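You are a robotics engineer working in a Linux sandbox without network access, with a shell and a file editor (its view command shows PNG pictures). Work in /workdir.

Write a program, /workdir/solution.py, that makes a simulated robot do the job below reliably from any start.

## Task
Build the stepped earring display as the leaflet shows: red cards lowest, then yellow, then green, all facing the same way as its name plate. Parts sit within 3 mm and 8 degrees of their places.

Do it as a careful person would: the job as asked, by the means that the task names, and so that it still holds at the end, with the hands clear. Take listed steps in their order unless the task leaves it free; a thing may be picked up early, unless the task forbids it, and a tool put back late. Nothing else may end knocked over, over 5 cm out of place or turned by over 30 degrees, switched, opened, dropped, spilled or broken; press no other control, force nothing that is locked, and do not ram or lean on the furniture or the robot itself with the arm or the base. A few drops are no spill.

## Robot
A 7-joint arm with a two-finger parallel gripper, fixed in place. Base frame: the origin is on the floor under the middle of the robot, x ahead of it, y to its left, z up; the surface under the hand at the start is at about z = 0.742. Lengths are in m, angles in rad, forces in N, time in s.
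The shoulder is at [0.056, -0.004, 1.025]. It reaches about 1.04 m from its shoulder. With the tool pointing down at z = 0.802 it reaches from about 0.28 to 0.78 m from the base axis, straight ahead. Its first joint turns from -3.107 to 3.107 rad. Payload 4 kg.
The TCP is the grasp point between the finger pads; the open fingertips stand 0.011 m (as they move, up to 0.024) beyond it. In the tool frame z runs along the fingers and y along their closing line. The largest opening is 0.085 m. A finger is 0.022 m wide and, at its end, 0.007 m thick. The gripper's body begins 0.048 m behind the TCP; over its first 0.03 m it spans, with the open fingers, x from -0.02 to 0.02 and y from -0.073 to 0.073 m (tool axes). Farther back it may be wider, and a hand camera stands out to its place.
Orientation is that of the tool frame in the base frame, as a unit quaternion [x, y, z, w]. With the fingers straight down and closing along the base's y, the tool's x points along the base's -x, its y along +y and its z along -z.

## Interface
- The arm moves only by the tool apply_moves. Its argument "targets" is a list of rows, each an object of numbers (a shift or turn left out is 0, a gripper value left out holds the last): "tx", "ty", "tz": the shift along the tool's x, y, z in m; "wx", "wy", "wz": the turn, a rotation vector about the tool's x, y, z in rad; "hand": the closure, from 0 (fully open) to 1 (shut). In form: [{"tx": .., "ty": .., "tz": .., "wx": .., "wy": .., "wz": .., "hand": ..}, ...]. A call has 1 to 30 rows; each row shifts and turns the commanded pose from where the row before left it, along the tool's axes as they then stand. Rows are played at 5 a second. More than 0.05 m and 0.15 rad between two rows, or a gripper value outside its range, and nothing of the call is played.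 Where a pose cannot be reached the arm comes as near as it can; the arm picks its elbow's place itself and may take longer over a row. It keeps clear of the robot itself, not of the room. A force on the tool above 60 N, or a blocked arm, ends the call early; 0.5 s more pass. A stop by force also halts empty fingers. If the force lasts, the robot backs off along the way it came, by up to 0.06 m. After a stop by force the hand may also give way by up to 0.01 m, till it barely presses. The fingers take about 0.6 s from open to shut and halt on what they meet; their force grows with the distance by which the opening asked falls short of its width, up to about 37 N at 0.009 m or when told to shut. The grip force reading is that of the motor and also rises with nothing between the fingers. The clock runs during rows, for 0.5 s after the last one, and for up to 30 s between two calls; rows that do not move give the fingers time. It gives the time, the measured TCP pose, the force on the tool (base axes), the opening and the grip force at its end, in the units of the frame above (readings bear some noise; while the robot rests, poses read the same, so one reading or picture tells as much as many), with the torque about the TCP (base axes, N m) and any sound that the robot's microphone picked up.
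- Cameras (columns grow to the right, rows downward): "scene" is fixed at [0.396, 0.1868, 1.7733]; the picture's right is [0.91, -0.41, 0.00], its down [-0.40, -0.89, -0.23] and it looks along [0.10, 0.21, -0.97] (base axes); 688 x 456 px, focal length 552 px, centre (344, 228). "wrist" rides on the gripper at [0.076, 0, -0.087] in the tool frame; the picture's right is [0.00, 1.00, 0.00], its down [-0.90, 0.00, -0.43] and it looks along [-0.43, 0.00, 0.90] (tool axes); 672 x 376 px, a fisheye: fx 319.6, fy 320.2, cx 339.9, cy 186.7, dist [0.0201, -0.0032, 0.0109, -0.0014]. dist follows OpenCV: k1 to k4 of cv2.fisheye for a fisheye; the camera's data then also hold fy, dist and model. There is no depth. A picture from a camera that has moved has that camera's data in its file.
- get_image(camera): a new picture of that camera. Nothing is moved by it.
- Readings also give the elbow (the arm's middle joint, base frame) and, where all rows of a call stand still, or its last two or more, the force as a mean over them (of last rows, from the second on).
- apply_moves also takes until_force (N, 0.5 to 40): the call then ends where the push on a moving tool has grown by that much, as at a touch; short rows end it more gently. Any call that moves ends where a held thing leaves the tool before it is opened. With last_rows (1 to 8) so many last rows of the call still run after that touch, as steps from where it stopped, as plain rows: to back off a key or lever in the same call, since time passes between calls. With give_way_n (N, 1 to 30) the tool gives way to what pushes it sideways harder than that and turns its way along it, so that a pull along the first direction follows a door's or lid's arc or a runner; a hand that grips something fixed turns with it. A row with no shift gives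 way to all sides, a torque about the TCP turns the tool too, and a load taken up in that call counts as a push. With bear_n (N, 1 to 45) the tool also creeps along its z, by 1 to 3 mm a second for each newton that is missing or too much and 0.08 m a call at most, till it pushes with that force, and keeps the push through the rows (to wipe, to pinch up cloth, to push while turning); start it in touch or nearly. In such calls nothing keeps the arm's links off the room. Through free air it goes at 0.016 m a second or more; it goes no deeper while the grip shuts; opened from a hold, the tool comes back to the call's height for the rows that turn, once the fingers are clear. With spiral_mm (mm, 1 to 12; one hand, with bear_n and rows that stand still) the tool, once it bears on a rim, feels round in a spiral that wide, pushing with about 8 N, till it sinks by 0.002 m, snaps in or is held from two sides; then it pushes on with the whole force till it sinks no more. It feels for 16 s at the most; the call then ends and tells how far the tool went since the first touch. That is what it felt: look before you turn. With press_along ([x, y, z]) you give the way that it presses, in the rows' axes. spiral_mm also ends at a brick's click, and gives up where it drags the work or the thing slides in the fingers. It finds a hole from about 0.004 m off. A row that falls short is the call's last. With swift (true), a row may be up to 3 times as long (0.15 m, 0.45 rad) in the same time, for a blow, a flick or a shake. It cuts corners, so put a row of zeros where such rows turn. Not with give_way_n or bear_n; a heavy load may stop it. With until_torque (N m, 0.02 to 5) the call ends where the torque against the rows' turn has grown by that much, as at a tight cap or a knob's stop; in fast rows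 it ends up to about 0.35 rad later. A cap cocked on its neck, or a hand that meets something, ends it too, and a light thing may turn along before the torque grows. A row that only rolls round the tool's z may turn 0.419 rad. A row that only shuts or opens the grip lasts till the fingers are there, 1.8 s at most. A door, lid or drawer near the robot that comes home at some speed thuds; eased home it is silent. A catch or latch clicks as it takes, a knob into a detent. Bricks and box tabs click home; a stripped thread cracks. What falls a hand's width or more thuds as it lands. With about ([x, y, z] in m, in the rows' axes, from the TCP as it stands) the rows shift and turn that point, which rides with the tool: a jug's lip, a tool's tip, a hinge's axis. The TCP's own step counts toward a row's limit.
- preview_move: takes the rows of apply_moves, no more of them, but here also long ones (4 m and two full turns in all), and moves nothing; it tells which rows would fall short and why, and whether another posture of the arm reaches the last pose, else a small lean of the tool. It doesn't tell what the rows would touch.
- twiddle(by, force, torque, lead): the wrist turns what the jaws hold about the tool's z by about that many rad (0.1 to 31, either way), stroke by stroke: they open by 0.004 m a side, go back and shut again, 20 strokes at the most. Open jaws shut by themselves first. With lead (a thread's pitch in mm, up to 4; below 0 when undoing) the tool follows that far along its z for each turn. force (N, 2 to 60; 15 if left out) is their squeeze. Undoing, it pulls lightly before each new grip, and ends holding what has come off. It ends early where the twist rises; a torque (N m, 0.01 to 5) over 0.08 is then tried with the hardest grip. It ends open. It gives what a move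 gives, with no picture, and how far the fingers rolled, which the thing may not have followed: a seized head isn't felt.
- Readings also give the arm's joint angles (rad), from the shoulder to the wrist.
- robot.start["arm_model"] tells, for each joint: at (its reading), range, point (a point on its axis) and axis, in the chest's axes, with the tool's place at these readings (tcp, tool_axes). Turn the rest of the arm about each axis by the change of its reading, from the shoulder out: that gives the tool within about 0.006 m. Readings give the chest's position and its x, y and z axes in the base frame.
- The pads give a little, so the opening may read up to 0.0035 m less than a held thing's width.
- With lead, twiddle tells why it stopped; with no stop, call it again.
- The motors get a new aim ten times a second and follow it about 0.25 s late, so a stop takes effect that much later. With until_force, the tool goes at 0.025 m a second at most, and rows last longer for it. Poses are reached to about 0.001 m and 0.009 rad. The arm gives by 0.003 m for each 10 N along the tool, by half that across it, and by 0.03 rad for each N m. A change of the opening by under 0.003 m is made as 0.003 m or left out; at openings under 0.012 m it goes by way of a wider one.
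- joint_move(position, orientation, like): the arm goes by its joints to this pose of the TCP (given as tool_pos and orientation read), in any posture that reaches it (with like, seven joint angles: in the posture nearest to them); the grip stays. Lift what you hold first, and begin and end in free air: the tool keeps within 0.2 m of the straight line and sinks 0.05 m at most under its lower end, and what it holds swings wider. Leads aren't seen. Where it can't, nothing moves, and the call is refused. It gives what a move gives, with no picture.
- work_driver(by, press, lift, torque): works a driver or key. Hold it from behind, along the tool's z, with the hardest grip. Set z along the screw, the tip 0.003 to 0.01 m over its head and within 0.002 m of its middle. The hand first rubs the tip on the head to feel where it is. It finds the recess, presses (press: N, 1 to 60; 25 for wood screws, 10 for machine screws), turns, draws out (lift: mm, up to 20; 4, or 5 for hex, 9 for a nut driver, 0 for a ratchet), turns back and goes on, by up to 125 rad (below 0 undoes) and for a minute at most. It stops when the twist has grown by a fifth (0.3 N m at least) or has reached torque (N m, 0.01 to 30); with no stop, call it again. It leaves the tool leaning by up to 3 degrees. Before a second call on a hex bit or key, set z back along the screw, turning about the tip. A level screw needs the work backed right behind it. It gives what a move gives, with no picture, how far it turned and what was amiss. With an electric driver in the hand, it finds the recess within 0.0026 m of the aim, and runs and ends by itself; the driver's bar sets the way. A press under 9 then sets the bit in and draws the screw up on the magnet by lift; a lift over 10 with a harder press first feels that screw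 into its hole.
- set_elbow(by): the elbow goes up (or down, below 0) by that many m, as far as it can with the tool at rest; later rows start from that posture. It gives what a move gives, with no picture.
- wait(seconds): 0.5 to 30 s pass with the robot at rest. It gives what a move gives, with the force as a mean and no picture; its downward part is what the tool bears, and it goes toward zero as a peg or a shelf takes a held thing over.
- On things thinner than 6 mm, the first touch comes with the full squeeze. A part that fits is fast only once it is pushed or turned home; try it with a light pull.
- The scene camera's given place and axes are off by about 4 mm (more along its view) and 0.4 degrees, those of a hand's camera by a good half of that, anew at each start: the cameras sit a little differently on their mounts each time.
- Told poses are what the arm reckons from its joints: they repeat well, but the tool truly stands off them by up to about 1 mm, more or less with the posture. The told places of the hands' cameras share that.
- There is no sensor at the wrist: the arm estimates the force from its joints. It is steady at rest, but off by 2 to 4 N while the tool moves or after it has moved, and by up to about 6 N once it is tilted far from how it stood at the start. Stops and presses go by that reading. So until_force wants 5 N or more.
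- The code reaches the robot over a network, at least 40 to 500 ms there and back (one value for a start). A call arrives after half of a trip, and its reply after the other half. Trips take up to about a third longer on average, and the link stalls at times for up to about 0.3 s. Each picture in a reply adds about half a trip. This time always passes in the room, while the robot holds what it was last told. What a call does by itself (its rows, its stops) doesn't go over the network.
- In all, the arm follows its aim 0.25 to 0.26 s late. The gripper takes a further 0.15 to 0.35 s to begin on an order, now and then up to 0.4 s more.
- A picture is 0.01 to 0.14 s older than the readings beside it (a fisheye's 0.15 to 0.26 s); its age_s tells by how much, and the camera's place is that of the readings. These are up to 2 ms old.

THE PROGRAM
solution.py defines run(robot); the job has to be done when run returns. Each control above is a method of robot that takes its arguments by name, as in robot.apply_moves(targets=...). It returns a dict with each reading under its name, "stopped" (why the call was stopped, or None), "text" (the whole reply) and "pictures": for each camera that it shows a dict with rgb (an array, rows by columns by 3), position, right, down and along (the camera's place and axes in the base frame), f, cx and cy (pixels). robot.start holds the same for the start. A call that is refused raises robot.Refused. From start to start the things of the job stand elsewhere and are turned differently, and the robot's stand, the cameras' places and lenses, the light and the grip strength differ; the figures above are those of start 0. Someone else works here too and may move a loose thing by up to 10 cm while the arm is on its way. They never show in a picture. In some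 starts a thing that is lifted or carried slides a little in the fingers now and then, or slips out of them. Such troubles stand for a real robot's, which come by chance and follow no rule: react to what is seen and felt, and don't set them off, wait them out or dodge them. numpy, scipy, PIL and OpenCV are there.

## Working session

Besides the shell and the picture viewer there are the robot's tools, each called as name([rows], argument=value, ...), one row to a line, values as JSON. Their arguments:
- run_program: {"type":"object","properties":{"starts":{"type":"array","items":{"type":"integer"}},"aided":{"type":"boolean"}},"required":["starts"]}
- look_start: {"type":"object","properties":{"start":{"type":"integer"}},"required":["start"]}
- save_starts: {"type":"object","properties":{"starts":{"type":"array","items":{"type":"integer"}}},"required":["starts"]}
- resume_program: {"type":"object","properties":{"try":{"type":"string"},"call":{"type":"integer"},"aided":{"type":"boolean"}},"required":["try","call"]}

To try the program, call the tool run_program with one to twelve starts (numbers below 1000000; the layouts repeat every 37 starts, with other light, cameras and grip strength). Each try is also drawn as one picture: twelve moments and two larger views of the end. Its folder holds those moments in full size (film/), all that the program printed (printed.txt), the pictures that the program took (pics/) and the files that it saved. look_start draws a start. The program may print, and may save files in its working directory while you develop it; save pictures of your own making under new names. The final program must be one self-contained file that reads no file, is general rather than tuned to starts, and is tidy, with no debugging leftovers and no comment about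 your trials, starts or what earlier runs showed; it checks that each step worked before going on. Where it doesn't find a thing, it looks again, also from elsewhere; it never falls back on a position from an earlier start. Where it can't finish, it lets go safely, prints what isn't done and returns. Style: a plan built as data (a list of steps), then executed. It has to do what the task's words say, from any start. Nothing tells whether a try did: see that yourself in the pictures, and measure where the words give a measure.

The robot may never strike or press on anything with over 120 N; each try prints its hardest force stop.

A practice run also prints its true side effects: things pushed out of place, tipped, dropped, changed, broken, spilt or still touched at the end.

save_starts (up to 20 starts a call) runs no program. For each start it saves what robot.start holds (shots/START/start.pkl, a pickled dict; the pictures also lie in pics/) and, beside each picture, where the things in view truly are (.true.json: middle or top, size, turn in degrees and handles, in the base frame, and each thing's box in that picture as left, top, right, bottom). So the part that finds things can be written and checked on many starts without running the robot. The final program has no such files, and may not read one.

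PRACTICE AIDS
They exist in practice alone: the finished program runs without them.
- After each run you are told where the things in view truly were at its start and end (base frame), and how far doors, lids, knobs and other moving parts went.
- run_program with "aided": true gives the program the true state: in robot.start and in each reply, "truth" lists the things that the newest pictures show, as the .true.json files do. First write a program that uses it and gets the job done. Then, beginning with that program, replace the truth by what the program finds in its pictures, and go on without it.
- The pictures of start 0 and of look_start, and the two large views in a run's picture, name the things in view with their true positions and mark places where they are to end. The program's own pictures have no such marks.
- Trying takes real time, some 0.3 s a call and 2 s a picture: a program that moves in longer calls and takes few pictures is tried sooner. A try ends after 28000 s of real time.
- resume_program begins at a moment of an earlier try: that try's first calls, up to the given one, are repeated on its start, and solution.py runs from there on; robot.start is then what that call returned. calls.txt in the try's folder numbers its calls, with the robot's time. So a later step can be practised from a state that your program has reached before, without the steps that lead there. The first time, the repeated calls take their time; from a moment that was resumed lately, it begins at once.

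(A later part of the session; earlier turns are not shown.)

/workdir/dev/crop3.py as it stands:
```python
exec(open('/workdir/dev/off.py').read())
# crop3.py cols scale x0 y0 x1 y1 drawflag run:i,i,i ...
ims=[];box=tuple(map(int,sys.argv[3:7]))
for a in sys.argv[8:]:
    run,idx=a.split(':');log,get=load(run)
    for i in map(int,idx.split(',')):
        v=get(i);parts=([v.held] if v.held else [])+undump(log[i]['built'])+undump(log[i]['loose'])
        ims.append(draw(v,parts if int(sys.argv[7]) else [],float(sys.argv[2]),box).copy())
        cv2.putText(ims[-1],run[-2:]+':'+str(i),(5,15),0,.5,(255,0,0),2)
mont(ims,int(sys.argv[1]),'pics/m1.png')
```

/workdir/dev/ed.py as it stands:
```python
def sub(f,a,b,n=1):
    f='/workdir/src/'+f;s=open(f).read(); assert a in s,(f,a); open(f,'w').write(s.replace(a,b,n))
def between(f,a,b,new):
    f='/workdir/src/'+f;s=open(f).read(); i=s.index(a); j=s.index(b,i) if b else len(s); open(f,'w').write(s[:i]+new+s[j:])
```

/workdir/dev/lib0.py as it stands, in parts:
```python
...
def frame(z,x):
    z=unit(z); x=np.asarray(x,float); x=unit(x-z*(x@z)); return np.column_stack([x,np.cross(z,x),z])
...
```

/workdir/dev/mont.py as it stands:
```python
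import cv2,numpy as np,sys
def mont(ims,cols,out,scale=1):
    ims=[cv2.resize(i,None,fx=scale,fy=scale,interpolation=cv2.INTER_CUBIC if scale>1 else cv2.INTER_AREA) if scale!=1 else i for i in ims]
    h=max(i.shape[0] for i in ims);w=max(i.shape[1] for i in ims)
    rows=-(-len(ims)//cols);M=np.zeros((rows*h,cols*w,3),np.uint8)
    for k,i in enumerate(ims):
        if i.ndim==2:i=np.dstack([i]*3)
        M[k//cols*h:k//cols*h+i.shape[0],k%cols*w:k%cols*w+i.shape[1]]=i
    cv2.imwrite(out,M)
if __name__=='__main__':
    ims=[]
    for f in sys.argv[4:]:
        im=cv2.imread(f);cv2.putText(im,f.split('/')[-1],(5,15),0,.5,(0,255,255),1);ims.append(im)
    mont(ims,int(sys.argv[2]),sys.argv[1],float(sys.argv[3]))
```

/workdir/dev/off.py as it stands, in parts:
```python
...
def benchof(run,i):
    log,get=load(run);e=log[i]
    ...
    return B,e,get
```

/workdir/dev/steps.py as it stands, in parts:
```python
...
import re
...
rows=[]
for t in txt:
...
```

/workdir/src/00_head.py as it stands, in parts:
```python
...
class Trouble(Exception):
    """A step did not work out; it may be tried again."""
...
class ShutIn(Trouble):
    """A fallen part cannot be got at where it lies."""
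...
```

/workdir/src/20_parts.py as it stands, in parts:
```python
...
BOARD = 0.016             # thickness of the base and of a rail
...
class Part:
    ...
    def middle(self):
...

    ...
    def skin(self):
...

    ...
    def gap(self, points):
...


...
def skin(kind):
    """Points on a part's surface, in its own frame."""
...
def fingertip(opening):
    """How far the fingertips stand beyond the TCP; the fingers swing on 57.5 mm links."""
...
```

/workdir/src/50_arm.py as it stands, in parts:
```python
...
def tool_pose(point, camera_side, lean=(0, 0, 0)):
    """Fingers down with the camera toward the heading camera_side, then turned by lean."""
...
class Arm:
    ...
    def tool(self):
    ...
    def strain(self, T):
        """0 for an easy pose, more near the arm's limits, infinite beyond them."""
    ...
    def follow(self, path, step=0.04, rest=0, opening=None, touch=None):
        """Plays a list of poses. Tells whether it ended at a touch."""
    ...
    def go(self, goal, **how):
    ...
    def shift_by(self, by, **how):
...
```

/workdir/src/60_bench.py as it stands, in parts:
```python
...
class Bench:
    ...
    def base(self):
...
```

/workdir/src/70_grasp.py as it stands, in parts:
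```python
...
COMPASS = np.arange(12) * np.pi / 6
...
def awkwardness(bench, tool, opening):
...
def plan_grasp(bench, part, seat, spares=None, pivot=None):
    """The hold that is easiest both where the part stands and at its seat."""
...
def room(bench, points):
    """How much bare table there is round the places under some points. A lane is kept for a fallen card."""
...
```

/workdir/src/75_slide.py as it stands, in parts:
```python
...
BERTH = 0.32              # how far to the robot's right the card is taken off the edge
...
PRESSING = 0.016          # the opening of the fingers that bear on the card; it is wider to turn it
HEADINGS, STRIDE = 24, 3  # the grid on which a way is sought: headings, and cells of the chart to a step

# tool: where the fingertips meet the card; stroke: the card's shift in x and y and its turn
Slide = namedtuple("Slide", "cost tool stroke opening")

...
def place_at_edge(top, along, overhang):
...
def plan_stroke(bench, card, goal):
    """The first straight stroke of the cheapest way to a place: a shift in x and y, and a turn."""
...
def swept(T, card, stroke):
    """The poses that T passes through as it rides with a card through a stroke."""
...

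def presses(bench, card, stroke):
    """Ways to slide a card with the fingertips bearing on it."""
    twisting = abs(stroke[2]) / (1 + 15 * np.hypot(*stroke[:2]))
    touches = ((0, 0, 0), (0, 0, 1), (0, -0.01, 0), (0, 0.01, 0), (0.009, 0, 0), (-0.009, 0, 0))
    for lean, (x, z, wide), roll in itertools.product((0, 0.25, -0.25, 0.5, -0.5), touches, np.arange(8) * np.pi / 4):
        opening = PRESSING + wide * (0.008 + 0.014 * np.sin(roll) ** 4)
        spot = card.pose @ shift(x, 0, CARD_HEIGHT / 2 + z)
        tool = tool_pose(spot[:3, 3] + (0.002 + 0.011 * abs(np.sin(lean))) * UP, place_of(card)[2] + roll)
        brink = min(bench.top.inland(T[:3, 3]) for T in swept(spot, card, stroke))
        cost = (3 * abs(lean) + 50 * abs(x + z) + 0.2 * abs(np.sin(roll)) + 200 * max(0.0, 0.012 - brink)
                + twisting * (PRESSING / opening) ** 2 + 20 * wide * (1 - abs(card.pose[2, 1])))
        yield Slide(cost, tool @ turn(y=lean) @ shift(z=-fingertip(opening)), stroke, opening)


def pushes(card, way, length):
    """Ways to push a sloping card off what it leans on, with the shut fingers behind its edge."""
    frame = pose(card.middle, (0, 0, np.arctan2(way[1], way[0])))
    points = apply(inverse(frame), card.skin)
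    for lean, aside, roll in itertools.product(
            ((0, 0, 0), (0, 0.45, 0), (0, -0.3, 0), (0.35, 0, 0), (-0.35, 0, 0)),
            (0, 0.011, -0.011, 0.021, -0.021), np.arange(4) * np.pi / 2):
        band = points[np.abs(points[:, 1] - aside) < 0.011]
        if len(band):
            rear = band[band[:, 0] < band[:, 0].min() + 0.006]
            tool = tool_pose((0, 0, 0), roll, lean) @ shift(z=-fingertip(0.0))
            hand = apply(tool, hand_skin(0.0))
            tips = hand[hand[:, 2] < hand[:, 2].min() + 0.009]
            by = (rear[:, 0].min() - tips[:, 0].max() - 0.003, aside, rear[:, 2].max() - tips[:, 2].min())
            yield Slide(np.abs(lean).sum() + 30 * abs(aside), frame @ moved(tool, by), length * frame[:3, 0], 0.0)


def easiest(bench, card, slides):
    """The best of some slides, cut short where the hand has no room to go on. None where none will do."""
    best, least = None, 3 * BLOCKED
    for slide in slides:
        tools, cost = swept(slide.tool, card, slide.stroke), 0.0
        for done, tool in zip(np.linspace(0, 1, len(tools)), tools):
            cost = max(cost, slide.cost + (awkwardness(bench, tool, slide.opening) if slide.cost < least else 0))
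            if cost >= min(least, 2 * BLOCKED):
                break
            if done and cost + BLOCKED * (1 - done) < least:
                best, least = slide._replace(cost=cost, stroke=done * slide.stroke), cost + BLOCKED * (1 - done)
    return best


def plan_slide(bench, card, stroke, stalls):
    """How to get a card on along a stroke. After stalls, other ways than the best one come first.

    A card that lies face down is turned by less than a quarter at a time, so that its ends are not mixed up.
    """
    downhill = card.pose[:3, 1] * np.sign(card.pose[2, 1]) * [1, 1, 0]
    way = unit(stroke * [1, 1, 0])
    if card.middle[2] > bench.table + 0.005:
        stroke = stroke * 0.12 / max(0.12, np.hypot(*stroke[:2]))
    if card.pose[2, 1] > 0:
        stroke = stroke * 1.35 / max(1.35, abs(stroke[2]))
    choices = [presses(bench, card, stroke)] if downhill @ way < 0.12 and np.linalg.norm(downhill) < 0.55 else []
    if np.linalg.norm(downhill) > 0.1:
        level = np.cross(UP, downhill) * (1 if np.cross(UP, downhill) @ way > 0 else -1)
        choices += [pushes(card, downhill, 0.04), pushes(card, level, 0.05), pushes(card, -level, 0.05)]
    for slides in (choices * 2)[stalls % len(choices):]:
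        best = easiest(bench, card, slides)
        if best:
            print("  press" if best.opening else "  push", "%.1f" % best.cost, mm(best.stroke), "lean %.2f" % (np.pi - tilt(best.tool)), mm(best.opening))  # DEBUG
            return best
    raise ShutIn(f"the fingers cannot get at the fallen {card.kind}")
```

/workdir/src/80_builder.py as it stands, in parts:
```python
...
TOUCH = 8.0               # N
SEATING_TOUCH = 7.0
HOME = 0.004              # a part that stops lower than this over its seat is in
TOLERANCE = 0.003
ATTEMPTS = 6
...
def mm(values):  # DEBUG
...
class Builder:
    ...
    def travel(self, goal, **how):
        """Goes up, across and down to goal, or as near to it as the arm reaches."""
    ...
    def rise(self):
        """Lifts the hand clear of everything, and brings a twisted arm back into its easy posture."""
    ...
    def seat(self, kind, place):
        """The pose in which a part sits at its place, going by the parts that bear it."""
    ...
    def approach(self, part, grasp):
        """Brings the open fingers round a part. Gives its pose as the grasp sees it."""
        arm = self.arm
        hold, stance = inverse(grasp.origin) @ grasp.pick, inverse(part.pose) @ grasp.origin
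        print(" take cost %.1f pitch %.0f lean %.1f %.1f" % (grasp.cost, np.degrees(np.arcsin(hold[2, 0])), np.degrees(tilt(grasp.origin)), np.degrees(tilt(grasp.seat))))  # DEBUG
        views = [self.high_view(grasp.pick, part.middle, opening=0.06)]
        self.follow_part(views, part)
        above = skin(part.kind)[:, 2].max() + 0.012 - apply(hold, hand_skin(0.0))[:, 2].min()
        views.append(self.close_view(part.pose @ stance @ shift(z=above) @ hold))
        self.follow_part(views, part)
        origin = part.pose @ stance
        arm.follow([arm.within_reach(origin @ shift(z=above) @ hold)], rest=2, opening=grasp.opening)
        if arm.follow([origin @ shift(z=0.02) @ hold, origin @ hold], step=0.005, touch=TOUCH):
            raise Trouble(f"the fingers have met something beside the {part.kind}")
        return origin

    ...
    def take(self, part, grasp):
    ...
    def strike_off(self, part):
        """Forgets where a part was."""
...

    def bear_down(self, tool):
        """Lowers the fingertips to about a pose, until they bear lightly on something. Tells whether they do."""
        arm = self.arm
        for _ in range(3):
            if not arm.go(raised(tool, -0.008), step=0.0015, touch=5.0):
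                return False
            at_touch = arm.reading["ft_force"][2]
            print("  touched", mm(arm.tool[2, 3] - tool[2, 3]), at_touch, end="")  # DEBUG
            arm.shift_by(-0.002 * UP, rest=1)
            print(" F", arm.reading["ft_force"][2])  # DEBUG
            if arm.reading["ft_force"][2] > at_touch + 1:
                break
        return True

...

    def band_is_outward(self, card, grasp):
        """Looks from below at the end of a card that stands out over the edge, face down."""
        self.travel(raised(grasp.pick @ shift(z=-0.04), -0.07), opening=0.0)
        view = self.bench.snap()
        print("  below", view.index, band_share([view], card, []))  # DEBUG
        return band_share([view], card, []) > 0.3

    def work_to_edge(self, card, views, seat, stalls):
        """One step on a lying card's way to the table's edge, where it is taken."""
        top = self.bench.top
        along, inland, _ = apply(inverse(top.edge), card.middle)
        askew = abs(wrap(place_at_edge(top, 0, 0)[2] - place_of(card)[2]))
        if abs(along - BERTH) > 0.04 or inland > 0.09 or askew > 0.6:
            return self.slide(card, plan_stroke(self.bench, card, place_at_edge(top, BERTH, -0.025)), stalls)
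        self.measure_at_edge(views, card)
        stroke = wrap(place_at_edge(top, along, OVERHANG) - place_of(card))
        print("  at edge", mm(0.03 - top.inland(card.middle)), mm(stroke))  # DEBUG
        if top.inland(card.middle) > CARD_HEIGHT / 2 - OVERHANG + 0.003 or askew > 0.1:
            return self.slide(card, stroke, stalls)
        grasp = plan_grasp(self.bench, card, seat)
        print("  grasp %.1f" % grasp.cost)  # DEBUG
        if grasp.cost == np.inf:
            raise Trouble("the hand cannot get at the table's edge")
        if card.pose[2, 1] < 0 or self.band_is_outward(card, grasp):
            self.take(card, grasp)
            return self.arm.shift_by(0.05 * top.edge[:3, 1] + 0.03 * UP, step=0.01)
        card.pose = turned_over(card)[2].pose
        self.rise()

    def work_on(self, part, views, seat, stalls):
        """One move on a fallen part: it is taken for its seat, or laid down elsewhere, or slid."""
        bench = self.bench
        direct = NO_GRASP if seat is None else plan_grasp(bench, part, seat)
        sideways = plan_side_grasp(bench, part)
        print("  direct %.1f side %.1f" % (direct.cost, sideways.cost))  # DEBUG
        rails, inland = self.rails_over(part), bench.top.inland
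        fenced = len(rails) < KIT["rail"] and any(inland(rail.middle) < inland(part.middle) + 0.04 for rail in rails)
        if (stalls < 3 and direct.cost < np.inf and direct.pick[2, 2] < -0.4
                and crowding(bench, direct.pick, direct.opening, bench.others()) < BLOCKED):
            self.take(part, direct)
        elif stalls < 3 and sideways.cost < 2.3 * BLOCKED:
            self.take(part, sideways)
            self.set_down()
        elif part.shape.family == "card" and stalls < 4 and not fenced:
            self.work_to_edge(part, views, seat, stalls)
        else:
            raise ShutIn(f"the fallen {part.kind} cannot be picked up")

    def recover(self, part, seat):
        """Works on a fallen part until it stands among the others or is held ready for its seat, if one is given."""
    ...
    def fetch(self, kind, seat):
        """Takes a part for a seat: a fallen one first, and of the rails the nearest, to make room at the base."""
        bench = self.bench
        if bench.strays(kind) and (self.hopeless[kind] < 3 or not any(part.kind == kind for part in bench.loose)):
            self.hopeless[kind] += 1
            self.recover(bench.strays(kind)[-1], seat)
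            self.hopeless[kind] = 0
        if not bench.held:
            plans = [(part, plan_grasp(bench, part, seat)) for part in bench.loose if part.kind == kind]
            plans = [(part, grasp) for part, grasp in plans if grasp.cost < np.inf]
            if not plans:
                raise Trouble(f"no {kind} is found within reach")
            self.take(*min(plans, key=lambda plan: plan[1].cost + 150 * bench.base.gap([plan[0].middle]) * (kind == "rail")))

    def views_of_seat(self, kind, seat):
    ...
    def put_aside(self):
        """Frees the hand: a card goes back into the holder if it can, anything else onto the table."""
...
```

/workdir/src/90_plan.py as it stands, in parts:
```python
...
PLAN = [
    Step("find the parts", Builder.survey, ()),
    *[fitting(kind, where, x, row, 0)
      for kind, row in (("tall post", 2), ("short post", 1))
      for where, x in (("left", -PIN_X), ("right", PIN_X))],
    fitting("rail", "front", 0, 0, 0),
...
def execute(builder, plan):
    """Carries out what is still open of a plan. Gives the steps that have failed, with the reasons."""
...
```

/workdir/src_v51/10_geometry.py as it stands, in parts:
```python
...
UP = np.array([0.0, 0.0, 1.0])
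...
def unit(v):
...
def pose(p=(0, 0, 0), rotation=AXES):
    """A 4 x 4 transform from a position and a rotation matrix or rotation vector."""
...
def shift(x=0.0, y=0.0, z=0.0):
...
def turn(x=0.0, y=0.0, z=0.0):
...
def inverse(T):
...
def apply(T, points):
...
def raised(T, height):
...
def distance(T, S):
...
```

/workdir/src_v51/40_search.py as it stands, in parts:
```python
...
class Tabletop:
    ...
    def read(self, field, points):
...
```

```bash
cd /workdir && awk '/not yet picked up/{f=1} f' runs/056_start256/out.txt | grep -v "  fallen\|CHECK" | cut -c1-140 | head -70
```

```text
Noticed: the fallen green card is not yet picked up.
Noticed: an earlier part is missing.

Noticed: an earlier part is missing.

Noticed: an earlier part is missing.
PASS ['fit the left green card (an earlier part is missing)', 'fit the middle green card (an earlier part is missing)', 'fit the right green




rail [ 0.   -0.06  0.02] 2394.0
 take cost 2.3 pitch 7 lean 0.0 0.0
  part 132 [-0.  -0.2  0.   0.   0.  -0.9] 0.92
  part 133 [ 0.  -0.1  0.4  0.   0.   1.1] 0.92
  shut 25.9 26.0 [1.5, -0.5, -0.4]
  held 134 [-0.2 -0.1 -0.1  0.1 -0.5 -1.2] 0.87 25.9 
  held 135 [-0.1 -0.1 -0.   0.1 -0.1 -1.3] 0.84 25.9 
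  display [ 0.  -0.1 -0.2 -0.   0.   3. ] 0.78
  held 136 [-0.  -0.1  0.   0.1 -0.3  1. ] 0.89 25.9 
  display [-0.   0.1  0.3  0.  -0.  -2.8] 0.80
  down [-0.  -0.1  0.9 -0.2  0.   2.2] [0.1, -0.4, -0.7] [0.07, 0.08, 0.03]
 PLACED 138 [-0.4  0.   0.1  0.  -0.  -1.5] 0.94 0.91
rail [0.   0.   0.05] 2436.3
 take cost 0.1 pitch 7 lean 0.0 0.0
  part 139 [ 0.2  0.  -0.  -0.   0.  -0.6] 0.92
  part 140 [-0.  -0.1  0.5 -0.   0.   0.1] 0.93
  shut 25.9 26.0 [1.2, 0.4, -0.8]
  held 141 [-0.1 -0.1 -0.   0.2 -0.3  1.9] 0.89 25.9 
  held 142 [-0.1 -0.1  0.   0.1  0.1 -0.3] 0.83 25.9 
  display [ 0.6 -0.4  0.1 -0.   0.  -2.4] 0.88
  held 143 [-0.2 -0.   0.   0.  -0.  -0.1] 0.90 25.9 
  display [-0.6 -0.  -0.1 -0.   0.   1. ] 0.91
  down [0.6 0.2 0.9 0.6 0.5 3.8] [1.2, -1.2, 0.1] [0.19, 0.12, 0.06]
 PLACED 145 [ 0.5 -0.   0.1 -0.   0.   2.6] 0.94 0.91
rail [0.   0.06 0.08] 2479.2
 take cost 0.2 pitch 7 lean 0.0 0.0
  part 146 [-0.1 -0.1 -0.  -0.  -0.   0.1] 0.91
  part 147 [-0.  -0.  -0.1 -0.  -0.  -0. ] -0.01
Noticed: the rail is not where it was.
  audit 0.61 0.67 0.45 0.50 0.87 0.85
 PLACED 155 [-0.3  0.2 -0.2  0.   0.  -5.3] 0.12 0.12
  stock 9 RESCUE missing ['green card']
 take cost 4.7 pitch 21 lean 0.0 0.0
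  part 156 [ 0.3  0.7  0.  -0.   0.  -0.6] 0.91
  part 157 [-0.1 -0.2  0.1 -0.   0.   0.5] 0.93
Noticed: the fingers have met something beside the rail.
  audit 0.52 0.62 0.33 0.37 0.86 0.83
 PLACED 165 [ 0.9 -1.  -0.2 -0.  -0.  -8.1] 0.14 0.12
  stock 9 RESCUE missing ['green card']
 take cost 4.7 pitch 21 lean 0.0 0.0
  part 166 [ 0.3  0.3  0.  -0.   0.   1.3] 0.92
  part 167 [-0.  -0.1 -0.  -0.  -0.  -0.6] 0.93
Noticed: the fingers have met something beside the rail.
  audit 0.61 0.67 0.39 0.42 0.89 0.84
 PLACED 175 [ 0.3  0.3 -0.2  0.  -0.  -2.6] 0.11 0.14
  stock 9 RESCUE missing ['green card']
 take cost 4.6 pitch 21 lean 0.0 0.0
  part 176 [ 0.4  0.5  0.1 -0.   0.   0.5] 0.91
  part 177 [ 0.  -0.2 -0.2 -0.   0.  -0. ] 0.93
Noticed: the fingers have met something beside the rail.
Noticed: every attempt has failed.

Noticed: an earlier part is missing.

Noticed: an earlier part is missing.

Noticed: an earlier part is missing.
PASS ['fit the back rail (every attempt has failed)', 'fit the left green card (an earlier part is missing)', 'fit the middle green card (an
```

```bash
cd /workdir && grep -h -A1 " F " runs/05[0-5]*/out.txt | grep -v "^--" | paste - - | tr -s ' ' | cut -c1-60 | head -50 | paste - - ; python dev/crop3.py 2 1 0 0 672 376 0 '056*:92,93,147,157'
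```

```text
 touched 1.8 1.7 F 3.3	 slid 121.2 	 touched -1.6 1.5 F 3.5	 slid 91.3 
 touched -0.2 0.9 F 3.7	 slid 80.9 	 touched -0.1 1.6 F 4.8	 slid 485.7 
 touched -3.0 1.3 F 5.1	 slid 16.9 	 touched 0.5 0.4 F 3.8	 slid 41.3 
 touched -0.4 0.5 F 3.9	 slid 42.6 	 touched -0.8 0.9 F 4.4	 slid 0.5 
 touched -0.4 1.3 F 4.0	 slid 120.5 	 touched -0.5 -0.2 F 2.8	 slid 490.7 
 touched -0.4 -0.3 F 2.8	 slid 37.7 	 touched 0.2 0.3 F 3.2	 slid 119.3 
 touched 0.6 -0.1 F 3.3	 slid 119.3 	 touched 0.5 1.0 F 4.5	 slid 449.7 
 touched 0.4 0.6 F 4.1	 slid 41.3 	 touched -0.4 1.3 F 3.7	 slid 55.1 
 touched 0.3 1.3 F 3.8	 slid 467.4 	 touched -0.3 1.1 F 4.7	 slid 120.2 
 touched -0.3 0.7 F 3.4	 slid 46.3 	 touched 0.1 0.7 F 2.7	 slid 12.5 
 touched -0.2 1.5 F 4.8	 slid 120.5 	 touched 0.8 0.2 F 3.0	 slid 54.7 
 touched -0.5 1.8 F 5.0	 slid 529.6 	 touched -0.9 2.4 F 5.8	 slid 42.4 
 touched -1.5 -0.1 F 3.4	 slid 50.8 	 touched -1.0 2.1 F 5.2	 slid 5.8 
 touched -1.2 1.5 F 5.0	 slid 5.2 	 touched -0.9 0.7 F 4.0	 slid 0.7 
 touched -1.3 2.8 F 6.3	 slid 6.3 	 touched -1.3 3.9 F 7.5	 slid 5.6 
 touched -0.8 0.7 F 4.4	 slid 44.9 	 touched -1.4 1.9 F 5.3	 slid 42.2 
 touched -1.1 -0.1 F 3.0	 slid 17.2 	 touched -1.2 1.4 F 4.5	 slid 19.0 
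 touched -1.4 0.9 F 4.3	 slid 7.8 	 touched -1.0 0.9 F 4.5	 slid 8.3 
 touched -1.3 1.3 F 4.6	 slid 9.2 	 touched -1.5 -0.6 F 2.4	 slid 13.2 
 touched -0.9 2.1 F 5.3	 slid 36.9 	 touched -1.7 -1.0 F 1.6	 slid 119.9 
 touched -1.1 2.3 F 4.5	 slid 133.2 	 touched -1.0 1.3 F 4.0	 slid 220.9 
 touched -1.0 2.0 F 5.8	 slid 53.5 	 touched -0.8 1.8 F 5.3	 slid 4.2 
 touched -1.4 1.2 F 4.6	 slid 45.6 	 touched -1.2 -0.2 F 2.6	 slid 2.3 
 touched -1.1 2.8 F 6.3	 slid 15.4 	 touched -0.8 5.6 F 6.4	 touched -0.8 0.9 F 4.9
 slid 6.7 	 touched -1.0 1.2 F 4.6	 slid 5.8 	 touched -0.9 2.7 F 6.3
```

View /workdir/pics/m1.png

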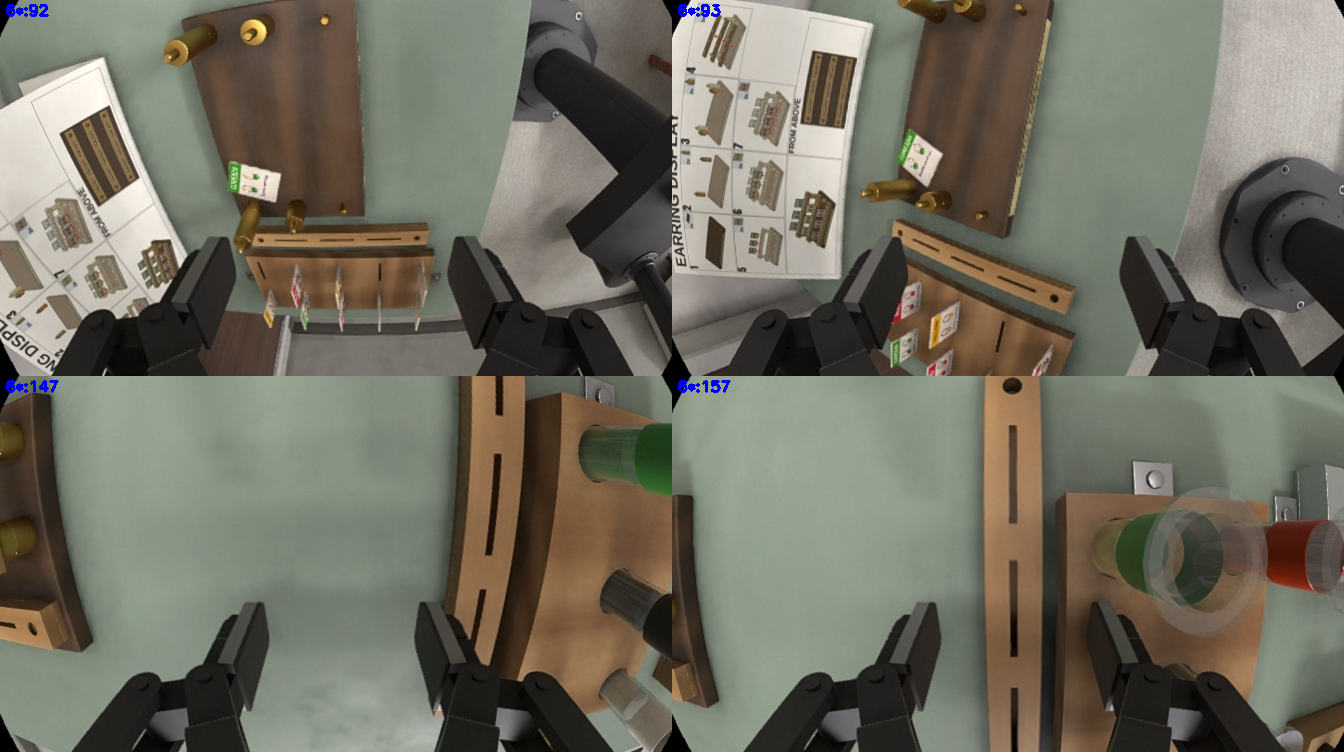

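```bash
cd /workdir && cat dev/mk.py dev/b8.py dev/at3.py dev/ed.py; cat dev/trace.py; cat src/00_head.py; tail -3 runs/056_start256/calls.txt; head -3 runs/056_start256/calls.txt
```

```text
# mk.py body.py run:logindex ... -> solution.py that restores the state nearest to robot.start and runs body(builder)
exec(open('/workdir/dev/off.py').read())
import base64,zlib
states=[]
for a in sys.argv[2:]:
    r,i=a.split(':');d=glob.glob('/workdir/runs/'+r)[-1]
    st=pickle.load(open(d+'/start.pkl','rb'));st.pop('text',None)
    for p in st['pictures'].values(): p['rgb']=p['rgb'][:2,:2]
    log=pickle.load(open(d+'/log.pkl','rb'));e=log[int(i)]
    e['held0']=([None]+[l['held'] for l in log[:int(i)+1] if l['held']])[-1]
    if os.path.exists(d+'/top.pkl'): top=topof(r)
    else:
        r0=sorted(glob.glob('/workdir/runs/01[678]_'+d.split('_')[-1]))[-1].split('/')[-1];lg,get=load(r0);e0=lg[[k for k,l in enumerate(lg) if l['loose']][0]+2]
        parts=undump(e0['built'])+undump(e0['loose']);b=parts[0].middle;sh=np.array([0.056,-0.004]);F=pose((*b[:2],e0['table']),(0,0,np.arctan2(*(b[:2]-sh)[::-1])-np.pi/2))
        top=Tabletop(Chart([get(k,e0['mount']) for k in range(11)],apply(F,(0,-.08,0)),.5),parts,pose((*sh,e0['table']),F[:3,:3]))
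    e['top']={k:x for k,x in top.__dict__.items() if k not in('grid','fields')}
    st0=sorted(glob.glob('/workdir/runs/0*_'+d.split('_')[-1]+'/start.pkl'))
    for f in st0:
        if st['t']>1:
            st=pickle.load(open(f,'rb'));st.pop('text',None)
            for p in st['pictures'].values(): p['rgb']=p['rgb'][:2,:2]
    first=[l for l in log if len(l['loose'])>8][:1] or [e];e['vacant']=e.get('vacant') or [levelled(x[1]) for x in first[0]['loose'] if x[2] and all(distance(x[1],y[1])>.01 for y in e['loose'])]
    states.append((st,e))
src=''.join(open(f).read() for f in sorted(glob.glob('/workdir/src/*.py')))
src+=open(sys.argv[1]).read()
if states: src+='''
def run(robot):
    import pickle,base64,zlib
    now=robot.start
    st,e=min(pickle.loads(zlib.decompress(base64.b64decode(%r))),key=lambda s:abs(s[1]['t']-now['t'])+1000*np.linalg.norm(s[1]['tool'][:3,3]-now['tool_pos']))
    robot.start=st;B=Builder(robot);b=B.bench
    B.arm.reading=robot.wait(seconds=0.5);B.arm.aim=B.arm.tool
    b.mount,b.table=e['mount'],e['table'];b.built=[Part(*x) for x in e['built']];b.loose=[Part(*x) for x in e['loose']]
    for s in PLAN:
        for p in b.built:
            if s.arguments and p.kind==s.arguments[0] and distance(p.pose,b.base.pose@shift(*s.arguments[1]))<.01: B.fitted[s.arguments[1]]=p
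    B.held0=e['held0'];b.top=Tabletop.__new__(Tabletop);b.top.__dict__.update(e['top']);b.top.grid=Chart([],b.top.corner+[.5,.5,0],.5).grid
    b.top.fields=[CELL*(ndimage.distance_transform_edt(~m)-ndimage.distance_transform_edt(m)) for m in (b.top.things,b.top.holder)]
    b.lost=[Part(*x) for x in e.get('lost',[])]
    b.vacant=e['vacant'];B.pulled=len(b.built)>6
    body(B)
'''%base64.b64encode(zlib.compress(pickle.dumps(states)))
else: src+='''
def run(robot): body(Builder(robot))
'''
open('/workdir/solution.py','w').write(src+open('/workdir/dev/trace.py').read())
def body(B):
    b,arm=B.bench,B.arm
    if not b.lost: b.held=Part(*B.held0);b.lose_held()
    kind=b.lost[-1].kind;B.rise();v=b.look_again(0);B.audit(v);b.take_stock(v)
    last=max(k for k,s in enumerate(PLAN) if s.arguments and s.arguments[0]==kind)
    global ATTEMPTS;ATTEMPTS=4
    for _ in range(2):
        failed=execute(B,PLAN[1:last+1]);print('PASS',failed)
        if not failed: break
        B.withdraw()
import sys,glob,pickle
for a in sys.argv[1:]:
    r,i=a.split(':');d=glob.glob('/workdir/runs/'+r)[-1];log=pickle.load(open(d+'/log.pkl','rb'))
    calls=[(int(l.split()[0]),float(l.split()[1])) for l in open(d+'/calls.txt') if l[0].isdigit()]
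    print(a,max(n for n,u in calls if u<=log[int(i)]['t']+.01))
def sub(f,a,b,n=1):
    f='/workdir/src/'+f;s=open(f).read(); assert a in s,(f,a); open(f,'w').write(s.replace(a,b,n))
def between(f,a,b,new):
    f='/workdir/src/'+f;s=open(f).read(); i=s.index(a); j=s.index(b,i) if b else len(s); open(f,'w').write(s[:i]+new+s[j:])

import pickle as _pickle, sys as _sys, time as _time, traceback as _tb
_LOG=[]
np.set_printoptions(precision=2,suppress=True,linewidth=200)
def _dump(parts): return [(p.kind,p.pose.copy(),p.slotted) for p in parts]
_snap=Bench.snap
def _snap2(self):
    v=_snap(self)
    tag='/'.join(f.name for f in _tb.extract_stack()[-5:-1] if f.name[0] not in '<_')
    v.index=len(_LOG)
    _LOG.append(dict(tag=tag,tool=v.tool,opening=v.opening,mount=self.mount.copy(),held=self.held and (self.held.kind,self.held.pose.copy()),built=_dump(self.built),loose=_dump(self.loose),t=self.arm.reading['t'],eye=v.told[:3,3].copy(),table=self.table,lost=_dump(self.lost),vacant=list(self.vacant)))
    if self.top and not hasattr(self,'_saved'): self._saved=1;_pickle.dump({k:(np.float32(x) if k in('grid','fields') else x) for k,x in self.top.__dict__.items()},open('top.pkl','wb'))
    return v
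Bench.snap=_snap2
_ff=find_fallen
def find_fallen(views,lost,near,top,others):
    _LOG[-1]['seek']=([v.index for v in views],lost.kind,lost.pose.copy(),near.copy());out=_ff(views,lost,near,top,others);_LOG[-1]['found']=out.part.pose if out.merit>.42 else None
    return out
_run=run
class _Spy:
    def __init__(s,r): s.r=r;s.start=r.start;s.Refused=r.Refused;s.n=0;s.f=open('moves.txt','w');s.log=[]
    def __getattr__(s,name):
        def call(**k):
            s.n+=1
            out=getattr(s.r,name)(**k)
            if 'tool_pos' in out:
                s.log.append((s.n,name,k,{a:b for a,b in out.items() if a!='pictures'}))
                print(s.n,name,len(k.get('targets',())),'t',out['t'],np.array(out['tool_pos'])*1000,'q',np.array(out['joint angles']),'F',out['ft_force'],'op',out['opening'],out['stopped'] or '',file=s.f,flush=True)
            elif 'truth' in out: s.log.append((s.n,name,k,{'truth':out['truth']}))
            return out
        return call
def run(robot):
    t0=_time.process_time()
    spy=_Spy(robot);_pickle.dump(robot.start,open('start.pkl','wb'));_out=_sys.stdout;_sys.stdout=open('out.txt','w',buffering=1)
    try: _run(spy)
    except Exception: print(''.join(_tb.format_exc().splitlines(True)[-7:]),spy.log[-1][3].get('text'))
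    finally:
        _pickle.dump(spy.log,open('calls.pkl','wb'))
        _pickle.dump(_LOG,open('log.pkl','wb'))
        _sys.stdout=_out
        print('cpu %.0f pics %d'%(_time.process_time()-t0,len(_LOG)))
"""Builds the stepped earring display.

The job is the list PLAN at the end of this file. Every part is found in pictures, measured by
fitting its outline to them, carried to its seat, lowered until it touches and then checked.
Lengths are in metres, angles in radians, and poses are 4 x 4 transforms.
"""

import itertools
from collections import Counter, namedtuple
from contextlib import suppress
from functools import cached_property, lru_cache

import cv2
import numpy as np
from scipy import ndimage
from scipy.sparse import csr_matrix
from scipy.sparse.csgraph import dijkstra
from scipy.spatial.transform import Rotation


class Trouble(Exception):
    """A step did not work out; it may be tried again."""


class Dropped(Trouble):
    """The part has left the fingers."""


class ShutIn(Trouble):
    """A fallen part cannot be got at where it lies."""


class FellShort(Trouble):
    """The arm has not reached the pose asked for."""


1012 2708.4 s apply_moves
1013 2709.4 s apply_moves
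1014 2710.9 s apply_moves
1 5.3 s joint_move
2 6.9 s apply_moves
3 7.3 s get_image
```

```bash
cd /workdir && rm -rf src_v56 && cp -r src src_v56 && python - <<'EOF'
exec(open('dev/ed.py').read())
sub('00_head.py','"""A fallen part cannot be got at where it lies."""','"""A part cannot be got at where it is."""')
sub('75_slide.py','''# tool: where the fingertips meet the card; stroke: the card's shift in x and y and its turn
Slide = namedtuple("Slide", "cost tool stroke opening")''','''# tool: where the fingertips meet the card; stroke: the card's shift in x and y and its turn;
# force: how hard they bear on it, in N, or 0 where they push its edge
Slide = namedtuple("Slide", "cost tool stroke opening force")''')
sub('75_slide.py','def presses(bench, card, stroke):','def presses(bench, card, stroke, force):')
sub('75_slide.py','shift(z=-fingertip(opening)), stroke, opening)','shift(z=-fingertip(opening)), stroke, opening, force)')
sub('75_slide.py','length * frame[:3, 0], 0.0)','length * frame[:3, 0], 0.0, 0.0)')
sub('75_slide.py','''def easiest(''','''def drags(bench, rail):
    """Ways to draw a rail away from something that leaves no room for a finger beside it."""
    spot = (*rail.middle[:2], rail.skin[:, 2].max() + fingertip(0.0))
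    for way, roll in itertools.product((apply(turn(z=angle), (0.025, 0, 0)) for angle in COMPASS), COMPASS):
        cramped = np.maximum(0.03 - room(bench, rail.skin[::5] + way), 0).mean()
        yield Slide(60 * cramped, tool_pose(spot, roll), way, 0.0, BEARING)


def easiest(''')
sub('75_slide.py','''HEADINGS, STRIDE =''','''BEARING = 3.5             # N
HEADINGS, STRIDE =''')
sub('75_slide.py','''    way = unit(stroke * [1, 1, 0])
    if card.middle[2] > bench.table + 0.005:
        stroke = stroke * 0.12 / max(0.12, np.hypot(*stroke[:2]))
''','''    way, force = unit(stroke * [1, 1, 0]), BEARING * (1 + min(stalls, 2))
    if card.middle[2] > bench.table + 0.005:
        stroke, force = stroke * 0.12 / max(0.12, np.hypot(*stroke[:2])), force + 1.5
''')
sub('75_slide.py','''    choices = [presses(bench, card, stroke)] if downhill @ way < 0.12 and np.linalg.norm(downhill) < 0.55 else []
''','''    choices = [presses(bench, card, stroke, force)] * bool(downhill @ way < 0.12 and np.linalg.norm(downhill) < 0.55)
''')
between('80_builder.py','    def bear_down(','    def band_is_outward','''    def bear_down(self, tool, force):
        """Lowers the fingertips to about a pose, until they bear on something with a force. Tells whether they do."""
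        arm = self.arm
        for _ in range(3):
            if not arm.go(raised(tool, -0.008), step=0.0015, touch=5.0):
                return False
            at_touch = arm.reading["ft_force"][2]
            print("  touched", mm(arm.tool[2, 3] - tool[2, 3]), at_touch, end="")  # DEBUG
            arm.shift_by(-0.002 * UP, rest=1)
            push = arm.reading["ft_force"][2] - at_touch
            print(" F %.1f" % push, end="")  # DEBUG
            if push > 1:
                arm.shift_by(-GIVE * max(0.0, force - push) * UP, rest=1)
                break
        print(" F %.1f" % (arm.reading["ft_force"][2] - at_touch))  # DEBUG
        return True

    def slide(self, part, slide):
        """Slides a lying part, the fingertips either on it or behind it."""
        arm = self.arm
        self.travel(raised(slide.tool, part.skin[:, 2].max() - part.middle[2] + 0.012), opening=slide.opening)
        if not slide.force and arm.go(raised(slide.tool, -0.006), step=0.0015, touch=5.0):
            arm.shift_by(0.0008 * UP, rest=1)
        if not slide.force or self.bear_down(slide.tool, slide.force):
            start = arm.aim
            arm.follow(swept(start, part, slide.stroke), step=0.005, touch=TOUCH + 1.2 * slide.force)
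            print("  slid", mm(distance(arm.aim, start)), "stopped" * bool(arm.reading["stopped"]), arm.reading["ft_force"])  # DEBUG
            part.pose = arm.aim @ inverse(start) @ part.pose
        arm.shift_by(0.012 * UP, step=0.003)
        self.rise()

    def drag_clear(self, rail):
        """Draws a rail to where the fingers get round it. It counts as lost until it is seen again."""
        self.strike_off(rail)
        self.bench.lost.append(rail)
        slide = easiest(self.bench, rail, drags(self.bench, rail))
        if not slide:
            raise ShutIn("the fingers cannot get at the rail")
        print("  drag %.1f" % slide.cost, mm(slide.stroke))  # DEBUG
        self.slide(rail, slide)

''')
sub('80_builder.py','''        top = self.bench.top
        along, inland, _ =''','''        bench, top = self.bench, self.bench.top
        along, inland, _ =''')
sub('80_builder.py','''            return self.slide(card, plan_stroke(self.bench, card, place_at_edge(top, BERTH, -0.025)), stalls)
''','''            stroke = plan_stroke(bench, card, place_at_edge(top, BERTH, -0.025))
            return self.slide(card, plan_slide(bench, card, stroke, stalls))
''')
sub('80_builder.py','''            return self.slide(card, stroke, stalls)
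        grasp = plan_grasp(self.bench, card, seat)''','''            return self.slide(card, plan_slide(bench, card, stroke, 0))
        grasp = plan_grasp(bench, card, seat)''')
sub('80_builder.py','''step=0.005, touch=TOUCH):
            raise Trouble(f"the fingers have met something beside the {part.kind}")
        return origin''','''step=0.005, touch=TOUCH):
            raise ShutIn(f"the fingers have met something beside the {part.kind}")
        return origin''')
sub('80_builder.py','''            self.work_to_edge(part, views, seat, stalls)
        else:''','''            self.work_to_edge(part, views, seat, stalls)
        elif part.kind == "rail" and stalls < 4 and part.middle[2] < bench.table + BOARD:
            self.drag_clear(part)
        else:''')
sub('80_builder.py','''            self.take(*min(plans, key=lambda plan: plan[1].cost + 150 * bench.base.gap([plan[0].middle]) * (kind == "rail")))
''','''            weight = 150 * (kind == "rail")
            part, grasp = min(plans, key=lambda plan: plan[1].cost + weight * bench.base.gap([plan[0].middle]))
            try:
                self.take(part, grasp)
            except ShutIn:
                if kind == "rail":
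                    self.drag_clear(part)
                raise
''')
sub('80_builder.py','''SEATING_TOUCH = 7.0
''','''SEATING_TOUCH = 7.0
GIVE = 0.0003             # how far the arm gives for each N
''')
EOF
grep -n "BOARD" src/20_parts.py | head -3; python dev/at3.py 056_start256:86 056_start256:155; python - <<'EOF'
exec(open('/workdir/dev/off.py').read())
B,e,get=benchof('056*',157);b=B.bench
r=[p for p in b.loose if p.kind=='rail'][0];B.strike_off(r)
t=time.time();s=easiest(b,r,drags(b,r));print(s.cost,s.stroke,r.middle,r.pose[:3,0],b.base.middle,time.time()-t)
EOF
```

```text
4:BOARD = 0.016             # thickness of the base and of a rail
12:SLOT_FLOOR = BOARD - SLOT_DEPTH
28:    pins = [pin(side * PIN_X, row * ROW_PITCH, BOARD) for side in (-1, 1) for row in (-1, 0, 1)]
056_start256:86 713
056_start256:155 950Traceback (most recent call last):
  File "<stdin>", line 4, in <module>
AttributeError: 'NoneType' object has no attribute 'cost'
```

```bash
cd /workdir && python - <<'EOF'
exec(open('/workdir/dev/off.py').read())
B,e,get=benchof('056*',157);b=B.bench
r=[p for p in b.loose if p.kind=='rail'][0];B.strike_off(r)
S=list(drags(b,r));print(r.middle,r.pose[:3,0],b.base.middle)
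print([(mm(s.stroke[:2]).tolist(),round(s.cost,1)) for s in S[::12]])
print([(round(b.arm.strain(s.tool),1),round(awkwardness(b,s.tool,0),1)) for s in S[:12]])
EOF
sed -n '/^class Tabletop/,/^def /p' src/4*.py | head -70
```

```text
[ 0.85 -0.06  0.74] [ 0.86  0.51 -0.  ] [0.66 0.25 0.74]
[([25.0, 0.0], np.float64(0.7)), ([21.7, 12.5], np.float64(0.3)), ([12.5, 21.7], np.float64(0.1)), ([0.0, 25.0], np.float64(0.0)), ([-12.5, 21.7], np.float64(0.0)), ([-21.7, 12.5], np.float64(0.0)), ([-25.0, 0.0], np.float64(0.1)), ([-21.7, -12.5], np.float64(0.3)), ([-12.5, -21.7], np.float64(0.8)), ([-0.0, -25.0], np.float64(1.2)), ([12.5, -21.7], np.float64(1.3)), ([21.7, -12.5], np.float64(1.1))]
[(inf, inf), (inf, inf), (inf, inf), (inf, inf), (inf, inf), (inf, inf), (inf, inf), (inf, inf), (inf, inf), (inf, inf), (inf, inf), (inf, inf)]
class Tabletop:
    """The table's colour and extent, the cards' holder, and the things that are not of this job.

    edge is a pose on the table's near edge before the robot, with its y pointing inland.
    """

    def __init__(self, chart, known, robot):
        self.corner, self.grid = chart.corner, chart.grid
        around = apply(known[0].pose, list(itertools.product(np.linspace(-0.16, 0.16, 40), (-0.095, 0.095), [0])))
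        self.colour = np.median(np.vstack([sample(view.rgb, view.project(around)[None])[0, view.sees(around, known)]
                                           for view in chart.views]), axis=0)
        bare = np.zeros(self.grid.shape[:2], bool)
        votes, count, colours = np.zeros(bare.shape), np.zeros(bare.shape, int), []
        for view in chart.views:
            pixels, seen = chart.places(view, 0)
            alike = ndimage.binary_opening(sample(view.like(self.colour, 0.08, 0.3), pixels) > 0.5, iterations=2)
            bare |= seen & alike
            votes += seen * (alike - 0.5)
            count += seen
            colours.append(np.uint8(sample(view.rgb, pixels)) * seen[..., None])
        middle = len(colours) - 1 - count // 2
        median = np.take_along_axis(np.sort(colours, axis=0), middle[None, ..., None], axis=0)[0]
        self.edge = self.find_edge(np.float32(median), votes > 0, robot)
        inside = (self.grid - self.edge[:3, 3]) @ self.edge[:3, 1] > 0
        labels = ndimage.label(ndimage.binary_opening(inside & (votes > 0), iterations=3))[0]
        self.top = self.footprint(self.grid[labels == np.bincount(labels.ravel(), minlength=2)[1:].argmax() + 1])
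        covered = self.top & ~bare
        for part in known:
            if not part.slotted:
                covered &= ~self.footprint(part.skin)
        covered = ndimage.binary_fill_holes(ndimage.binary_opening(covered, np.ones((7, 7))))
        covered = ndimage.binary_propagation(ndimage.binary_erosion(covered, iterations=12), mask=covered)
        cards = self.footprint([part.middle for part in known if part.slotted])
        self.holder = ndimage.binary_propagation(cards & covered, mask=covered)
        self.things = covered & ~self.holder
        self.fields = [CELL * (ndimage.distance_transform_edt(~mask) - ndimage.distance_transform_edt(mask))
                       for mask in (self.things, self.holder)]

    def find_edge(self, colours, table, robot):
        """The straight line before the robot along all of which the table's colour gives way to another."""
        def step(edge):
            inland, outside = sample(layers, (apply(edge, sides) - self.corner)[..., :2] / CELL)
            change = np.linalg.norm(np.median(inland - outside, axis=0)[1:])
            return (inland - outside)[:, 0].mean() + 3 * min(change, 0.25) * inland[:, 0].mean() ** 3

        layers = cv2.GaussianBlur(np.dstack([table, np.log(colours + 4)]), (0, 0), 1)
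        sides = np.array([[(x, y, 0) for x in np.linspace(-0.3, 0.4, 70)] for y in (0.005, -0.005)])
        return max((robot @ turn(z=angle) @ shift(y=ahead)
                    for angle in np.arange(-0.4, 0.4, 0.008) for ahead in np.arange(0.12, 0.6, 0.003)), key=step)

    def footprint(self, points):
        return filled((np.reshape(points, (-1, 3)) - self.corner)[:, :2] / CELL, self.grid.shape[:2])

    def read(self, field, points):
        cells = (np.asarray(points) - self.corner)[:, 1::-1] / CELL
        return ndimage.map_coordinates(field, cells.T, order=1, mode="nearest")

    def from_things(self, points):
        """How far points lie from the other things, seen from above; below 0 over them."""
        return self.read(self.fields[0], points)

    def from_holder(self, points):
        return self.read(self.fields[1], points)

    def inland(self, points):
        return apply(inverse(self.edge), points)[..., 1]


def share(views, part, others, surface, *axes):
```

```bash
cd /workdir && python - <<'EOF'
exec(open('dev/ed.py').read())
between('75_slide.py','def drags(','def easiest','''def drags(bench, rail):
    """Ways to draw a rail away from something that leaves no room for a finger beside it."""
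    for way in (apply(turn(z=angle), (0.025, 0, 0)) for angle in COMPASS):
        cramped = np.maximum(0.03 - room(bench, rail.skin[::5] + way), 0).mean()
        for lean, roll in itertools.product((0, 0.25, -0.25, 0.5, -0.5), COMPASS):
            tool = tool_pose((*rail.middle[:2], rail.skin[:, 2].max() + 0.011 * abs(np.sin(lean))), roll)
            yield Slide(60 * cramped + abs(lean), tool @ turn(y=lean) @ shift(z=-fingertip(0.0)), way, 0.0, BEARING)


''')
EOF
python - <<'EOF'
exec(open('/workdir/dev/off.py').read())
B,e,get=benchof('056*',157);b=B.bench
r=[p for p in b.loose if p.kind=='rail'][0];B.strike_off(r)
t=time.time();s=easiest(b,r,drags(b,r));print(s.cost,s.stroke,s.tool,time.time()-t)
EOF
cat > dev/b9.py <<'EOF'
def body(B):
    b,arm=B.bench,B.arm
    B.rise()
    if sum(p.kind=='rail' for p in b.built)==0:
        B.recover(b.lost[-1],B.seat(*PLAN[9].arguments));B.put_aside()
    print(execute(B,PLAN[1:10]))
EOF
python dev/mk.py dev/b9.py 056_start256:86 056_start256:155
```

```text
0.8041552580893039 [0.   0.03 0.  ] [[ 0.76 -0.5   0.42  0.84]
 [-0.44 -0.87 -0.24 -0.05]
 [ 0.48  0.   -0.88  0.78]
 [ 0.    0.    0.    1.  ]] 0.30098414421081543
```

resume_program(try="056_start256", call=713)

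```text
start 256: the program ran to its end; ended at 2119 s after 87 calls; force stops 0; side effects: none; picture: runs/057_start256/film.png
truly, at the start (base frame, m): display base middle [0.694, 0.268, 0.75], turned -58.0 degrees; short post middle [0.605, 0.008, 0.757], turned 178.0 degrees; short post middle [0.81, 0.021, 0.757], turned 82.0 degrees; tall post middle [0.634, 0.046, 0.772], turned 116.0 degrees; tall post middle [0.898, 0.166, 0.772], turned -138.0 degrees; card rail middle [0.465, 0.169, 0.743], turned -62.0 degrees; card rail middle [0.531, 0.2, 0.743], turned -57.0 degrees; card rail middle [0.563, 0.257, 0.743], turned -61.0 degrees; red earring card middle [0.464, 0.495, 0.77], turned -59.0 degrees; red earring card middle [0.401, 0.367, 0.77], turned -59.0 degrees; red earring card middle [0.555, 0.461, 0.77], turned -59.0 degrees; yellow earring card middle [0.362, 0.432, 0.77], turned -59.0 degrees; yellow earring card middle [0.504, 0.43, 0.77], turned -59.0 degrees; yellow earring card middle [0.567, 0.557, 0.77], turned -59.0 degrees; green earring card middle [0.413, 0.463, 0.77], turned -59.0 degrees; green earring card middle [0.516, 0.526, 0.77], turned -59.0 degrees
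truly, at the end (base frame, m): display base middle [0.662, 0.246, 0.75], turned -58.0 degrees; short post middle [0.607, 0.335, 0.773], turned -136.0 degrees; short post middle [0.718, 0.157, 0.773], turned 68.0 degrees; tall post middle [0.654, 0.364, 0.788], turned 53.0 degrees; tall post middle [0.765, 0.186, 0.788], turned 101.0 degrees; card rail middle [0.783, -0.022, 0.743], turned -148.0 degrees; card rail middle [0.78, 0.067, 0.743], turned -148.0 degrees; card rail middle [0.54, 0.366, 0.743], turned 32.0 degrees; red earring card middle [0.464, 0.495, 0.77], turned -59.0 degrees; red earring card middle [0.401, 0.367, 0.77], turned -59.0 degrees; red earring card middle [0.555, 0.461, 0.77], turned -59.0 degrees; yellow earring card middle [0.362, 0.432, 0.77], turned -59.0 degrees; yellow earring card middle [0.503, 0.43, 0.77], turned -59.0 degrees; yellow earring card middle [0.567, 0.557, 0.77], turned -59.0 degrees; green earring card middle [0.413, 0.463, 0.77], turned -59.0 degrees; green earring card middle [0.516, 0.526, 0.77], turned -59.0 degrees
cpu 41 pics 25
```

```bash
cd /workdir && grep -v "  fallen" runs/057*/out.txt | cut -c1-150 | head -50
```

```text
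RESCUE green card 1884.6
  found 4 [669.3 329.6 752.4]
  direct inf side inf
  route 36 of 73 cost 1.83 [-120.  -210.  -261.8]
  press 1.5 [ -59.5 -104.2 -129.9] lean 0.00 38.0
  touched -1.0 1.7 F 1.8 F 3.3
  slid 119.7  [1.0, 2.9, 2.9]
RESCUE green card 1938.2
  found 9 [668.7 328.1 752.1]
  direct inf side inf
  route 35 of 73 cost 1.81 [-114.  -204.  -261.8]
  press 1.6 [ -58.5 -104.8 -134.4] lean 0.00 38.0
  touched -0.8 -0.2 F 2.0 F 4.6
  slid 119.1  [0.2, 2.8, 3.4]
RESCUE green card 1992.0
  found 14 [668.3 326.  752.1]
  direct inf side inf
  route 34 of 72 cost 1.76 [-114.  -198.  -261.8]
  press 1.6 [ -59.9 -104.  -137.5] lean 0.00 38.0
  touched -0.7 0.7 F 1.6 F 5.4
  slid 118.5  [0.7, 4.0, 2.6]
RESCUE green card 2045.1
  found 19 [667.3 324.7 752. ]
  direct inf side inf
  route 35 of 72 cost 1.75 [-108.  -198.  -523.6]
  press 1.6 [ -57.5 -105.3 -278.6] lean 0.00 38.0
  touched -0.9 1.6 F 1.7 F 5.7
  slid 118.7  [2.1, 3.9, 4.5]
RESCUE green card 2098.2
  found 24 [666.  323.1 752.4]
  direct inf side inf
    ~~~~~~~~~^^^^^^^^^^^^^^^^^^^^^^^^^^^^^^^^^^^^^^^
  File "solution.py", line 2144, in recover
    self.work_on(part, views, seat, stalls)
    ~~~~~~~~~~~~^^^^^^^^^^^^^^^^^^^^^^^^^^^
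  File "solution.py", line 2127, in work_on
    raise ShutIn(f"the fallen {part.kind} cannot be picked up")
<run_path>.ShutIn: the fallen green card cannot be picked up
 t: 2118.0
tool_pos: [0.5817, 0.2801, 0.9658]
orientation: [0.598, 0.792, -0.048, 0.11]
ft_force: [2.2, 0.9, 0.2]
mean force: [1.94, 0.85, 0.37]
moment: [-0.19, 0.26, 0.01]
opening: 0.0853
grasp_force: 0.1
joint angles: [0.89, 0.798, 0.628, 1.044, -0.197, 1.388, 1.456]
elbow: [0.2561, 0.2319, 1.316]
joints allow a turn about the tool's z of: [4.887, -1.92]
chest position: [-0.0001, -0.0002, 1.0248]
```

```bash
cd /workdir && for r in runs/04* runs/05[0-5]*; do [ -f $r/log.pkl ] && grep -q "RESCUE.*card" $r/out.txt && python dev/steps.py $(basename $r) 2>/dev/null | awk -v r=$r '{if(p)print "    ->",substr($0,1,50);p=0} /^[0-9]+ [gyr] \[ ?-?[0-9]?[0-9] -?[0-8]?[0-9] 1[678]\] .*press/{print r,substr($0,1,130);p=1}'; done | head -30
```

```text
runs/052_start250 97 g [71 32 18] [0. 1. -0.] direct 96.6 side inf 4 of 74 cost 1.36 press 1.2 [6. -24. 0.] t -1.8 slid 24.4 
    -> 102 g [71 32 19] [0. 1. -0.] direct 95.9 side inf 
```

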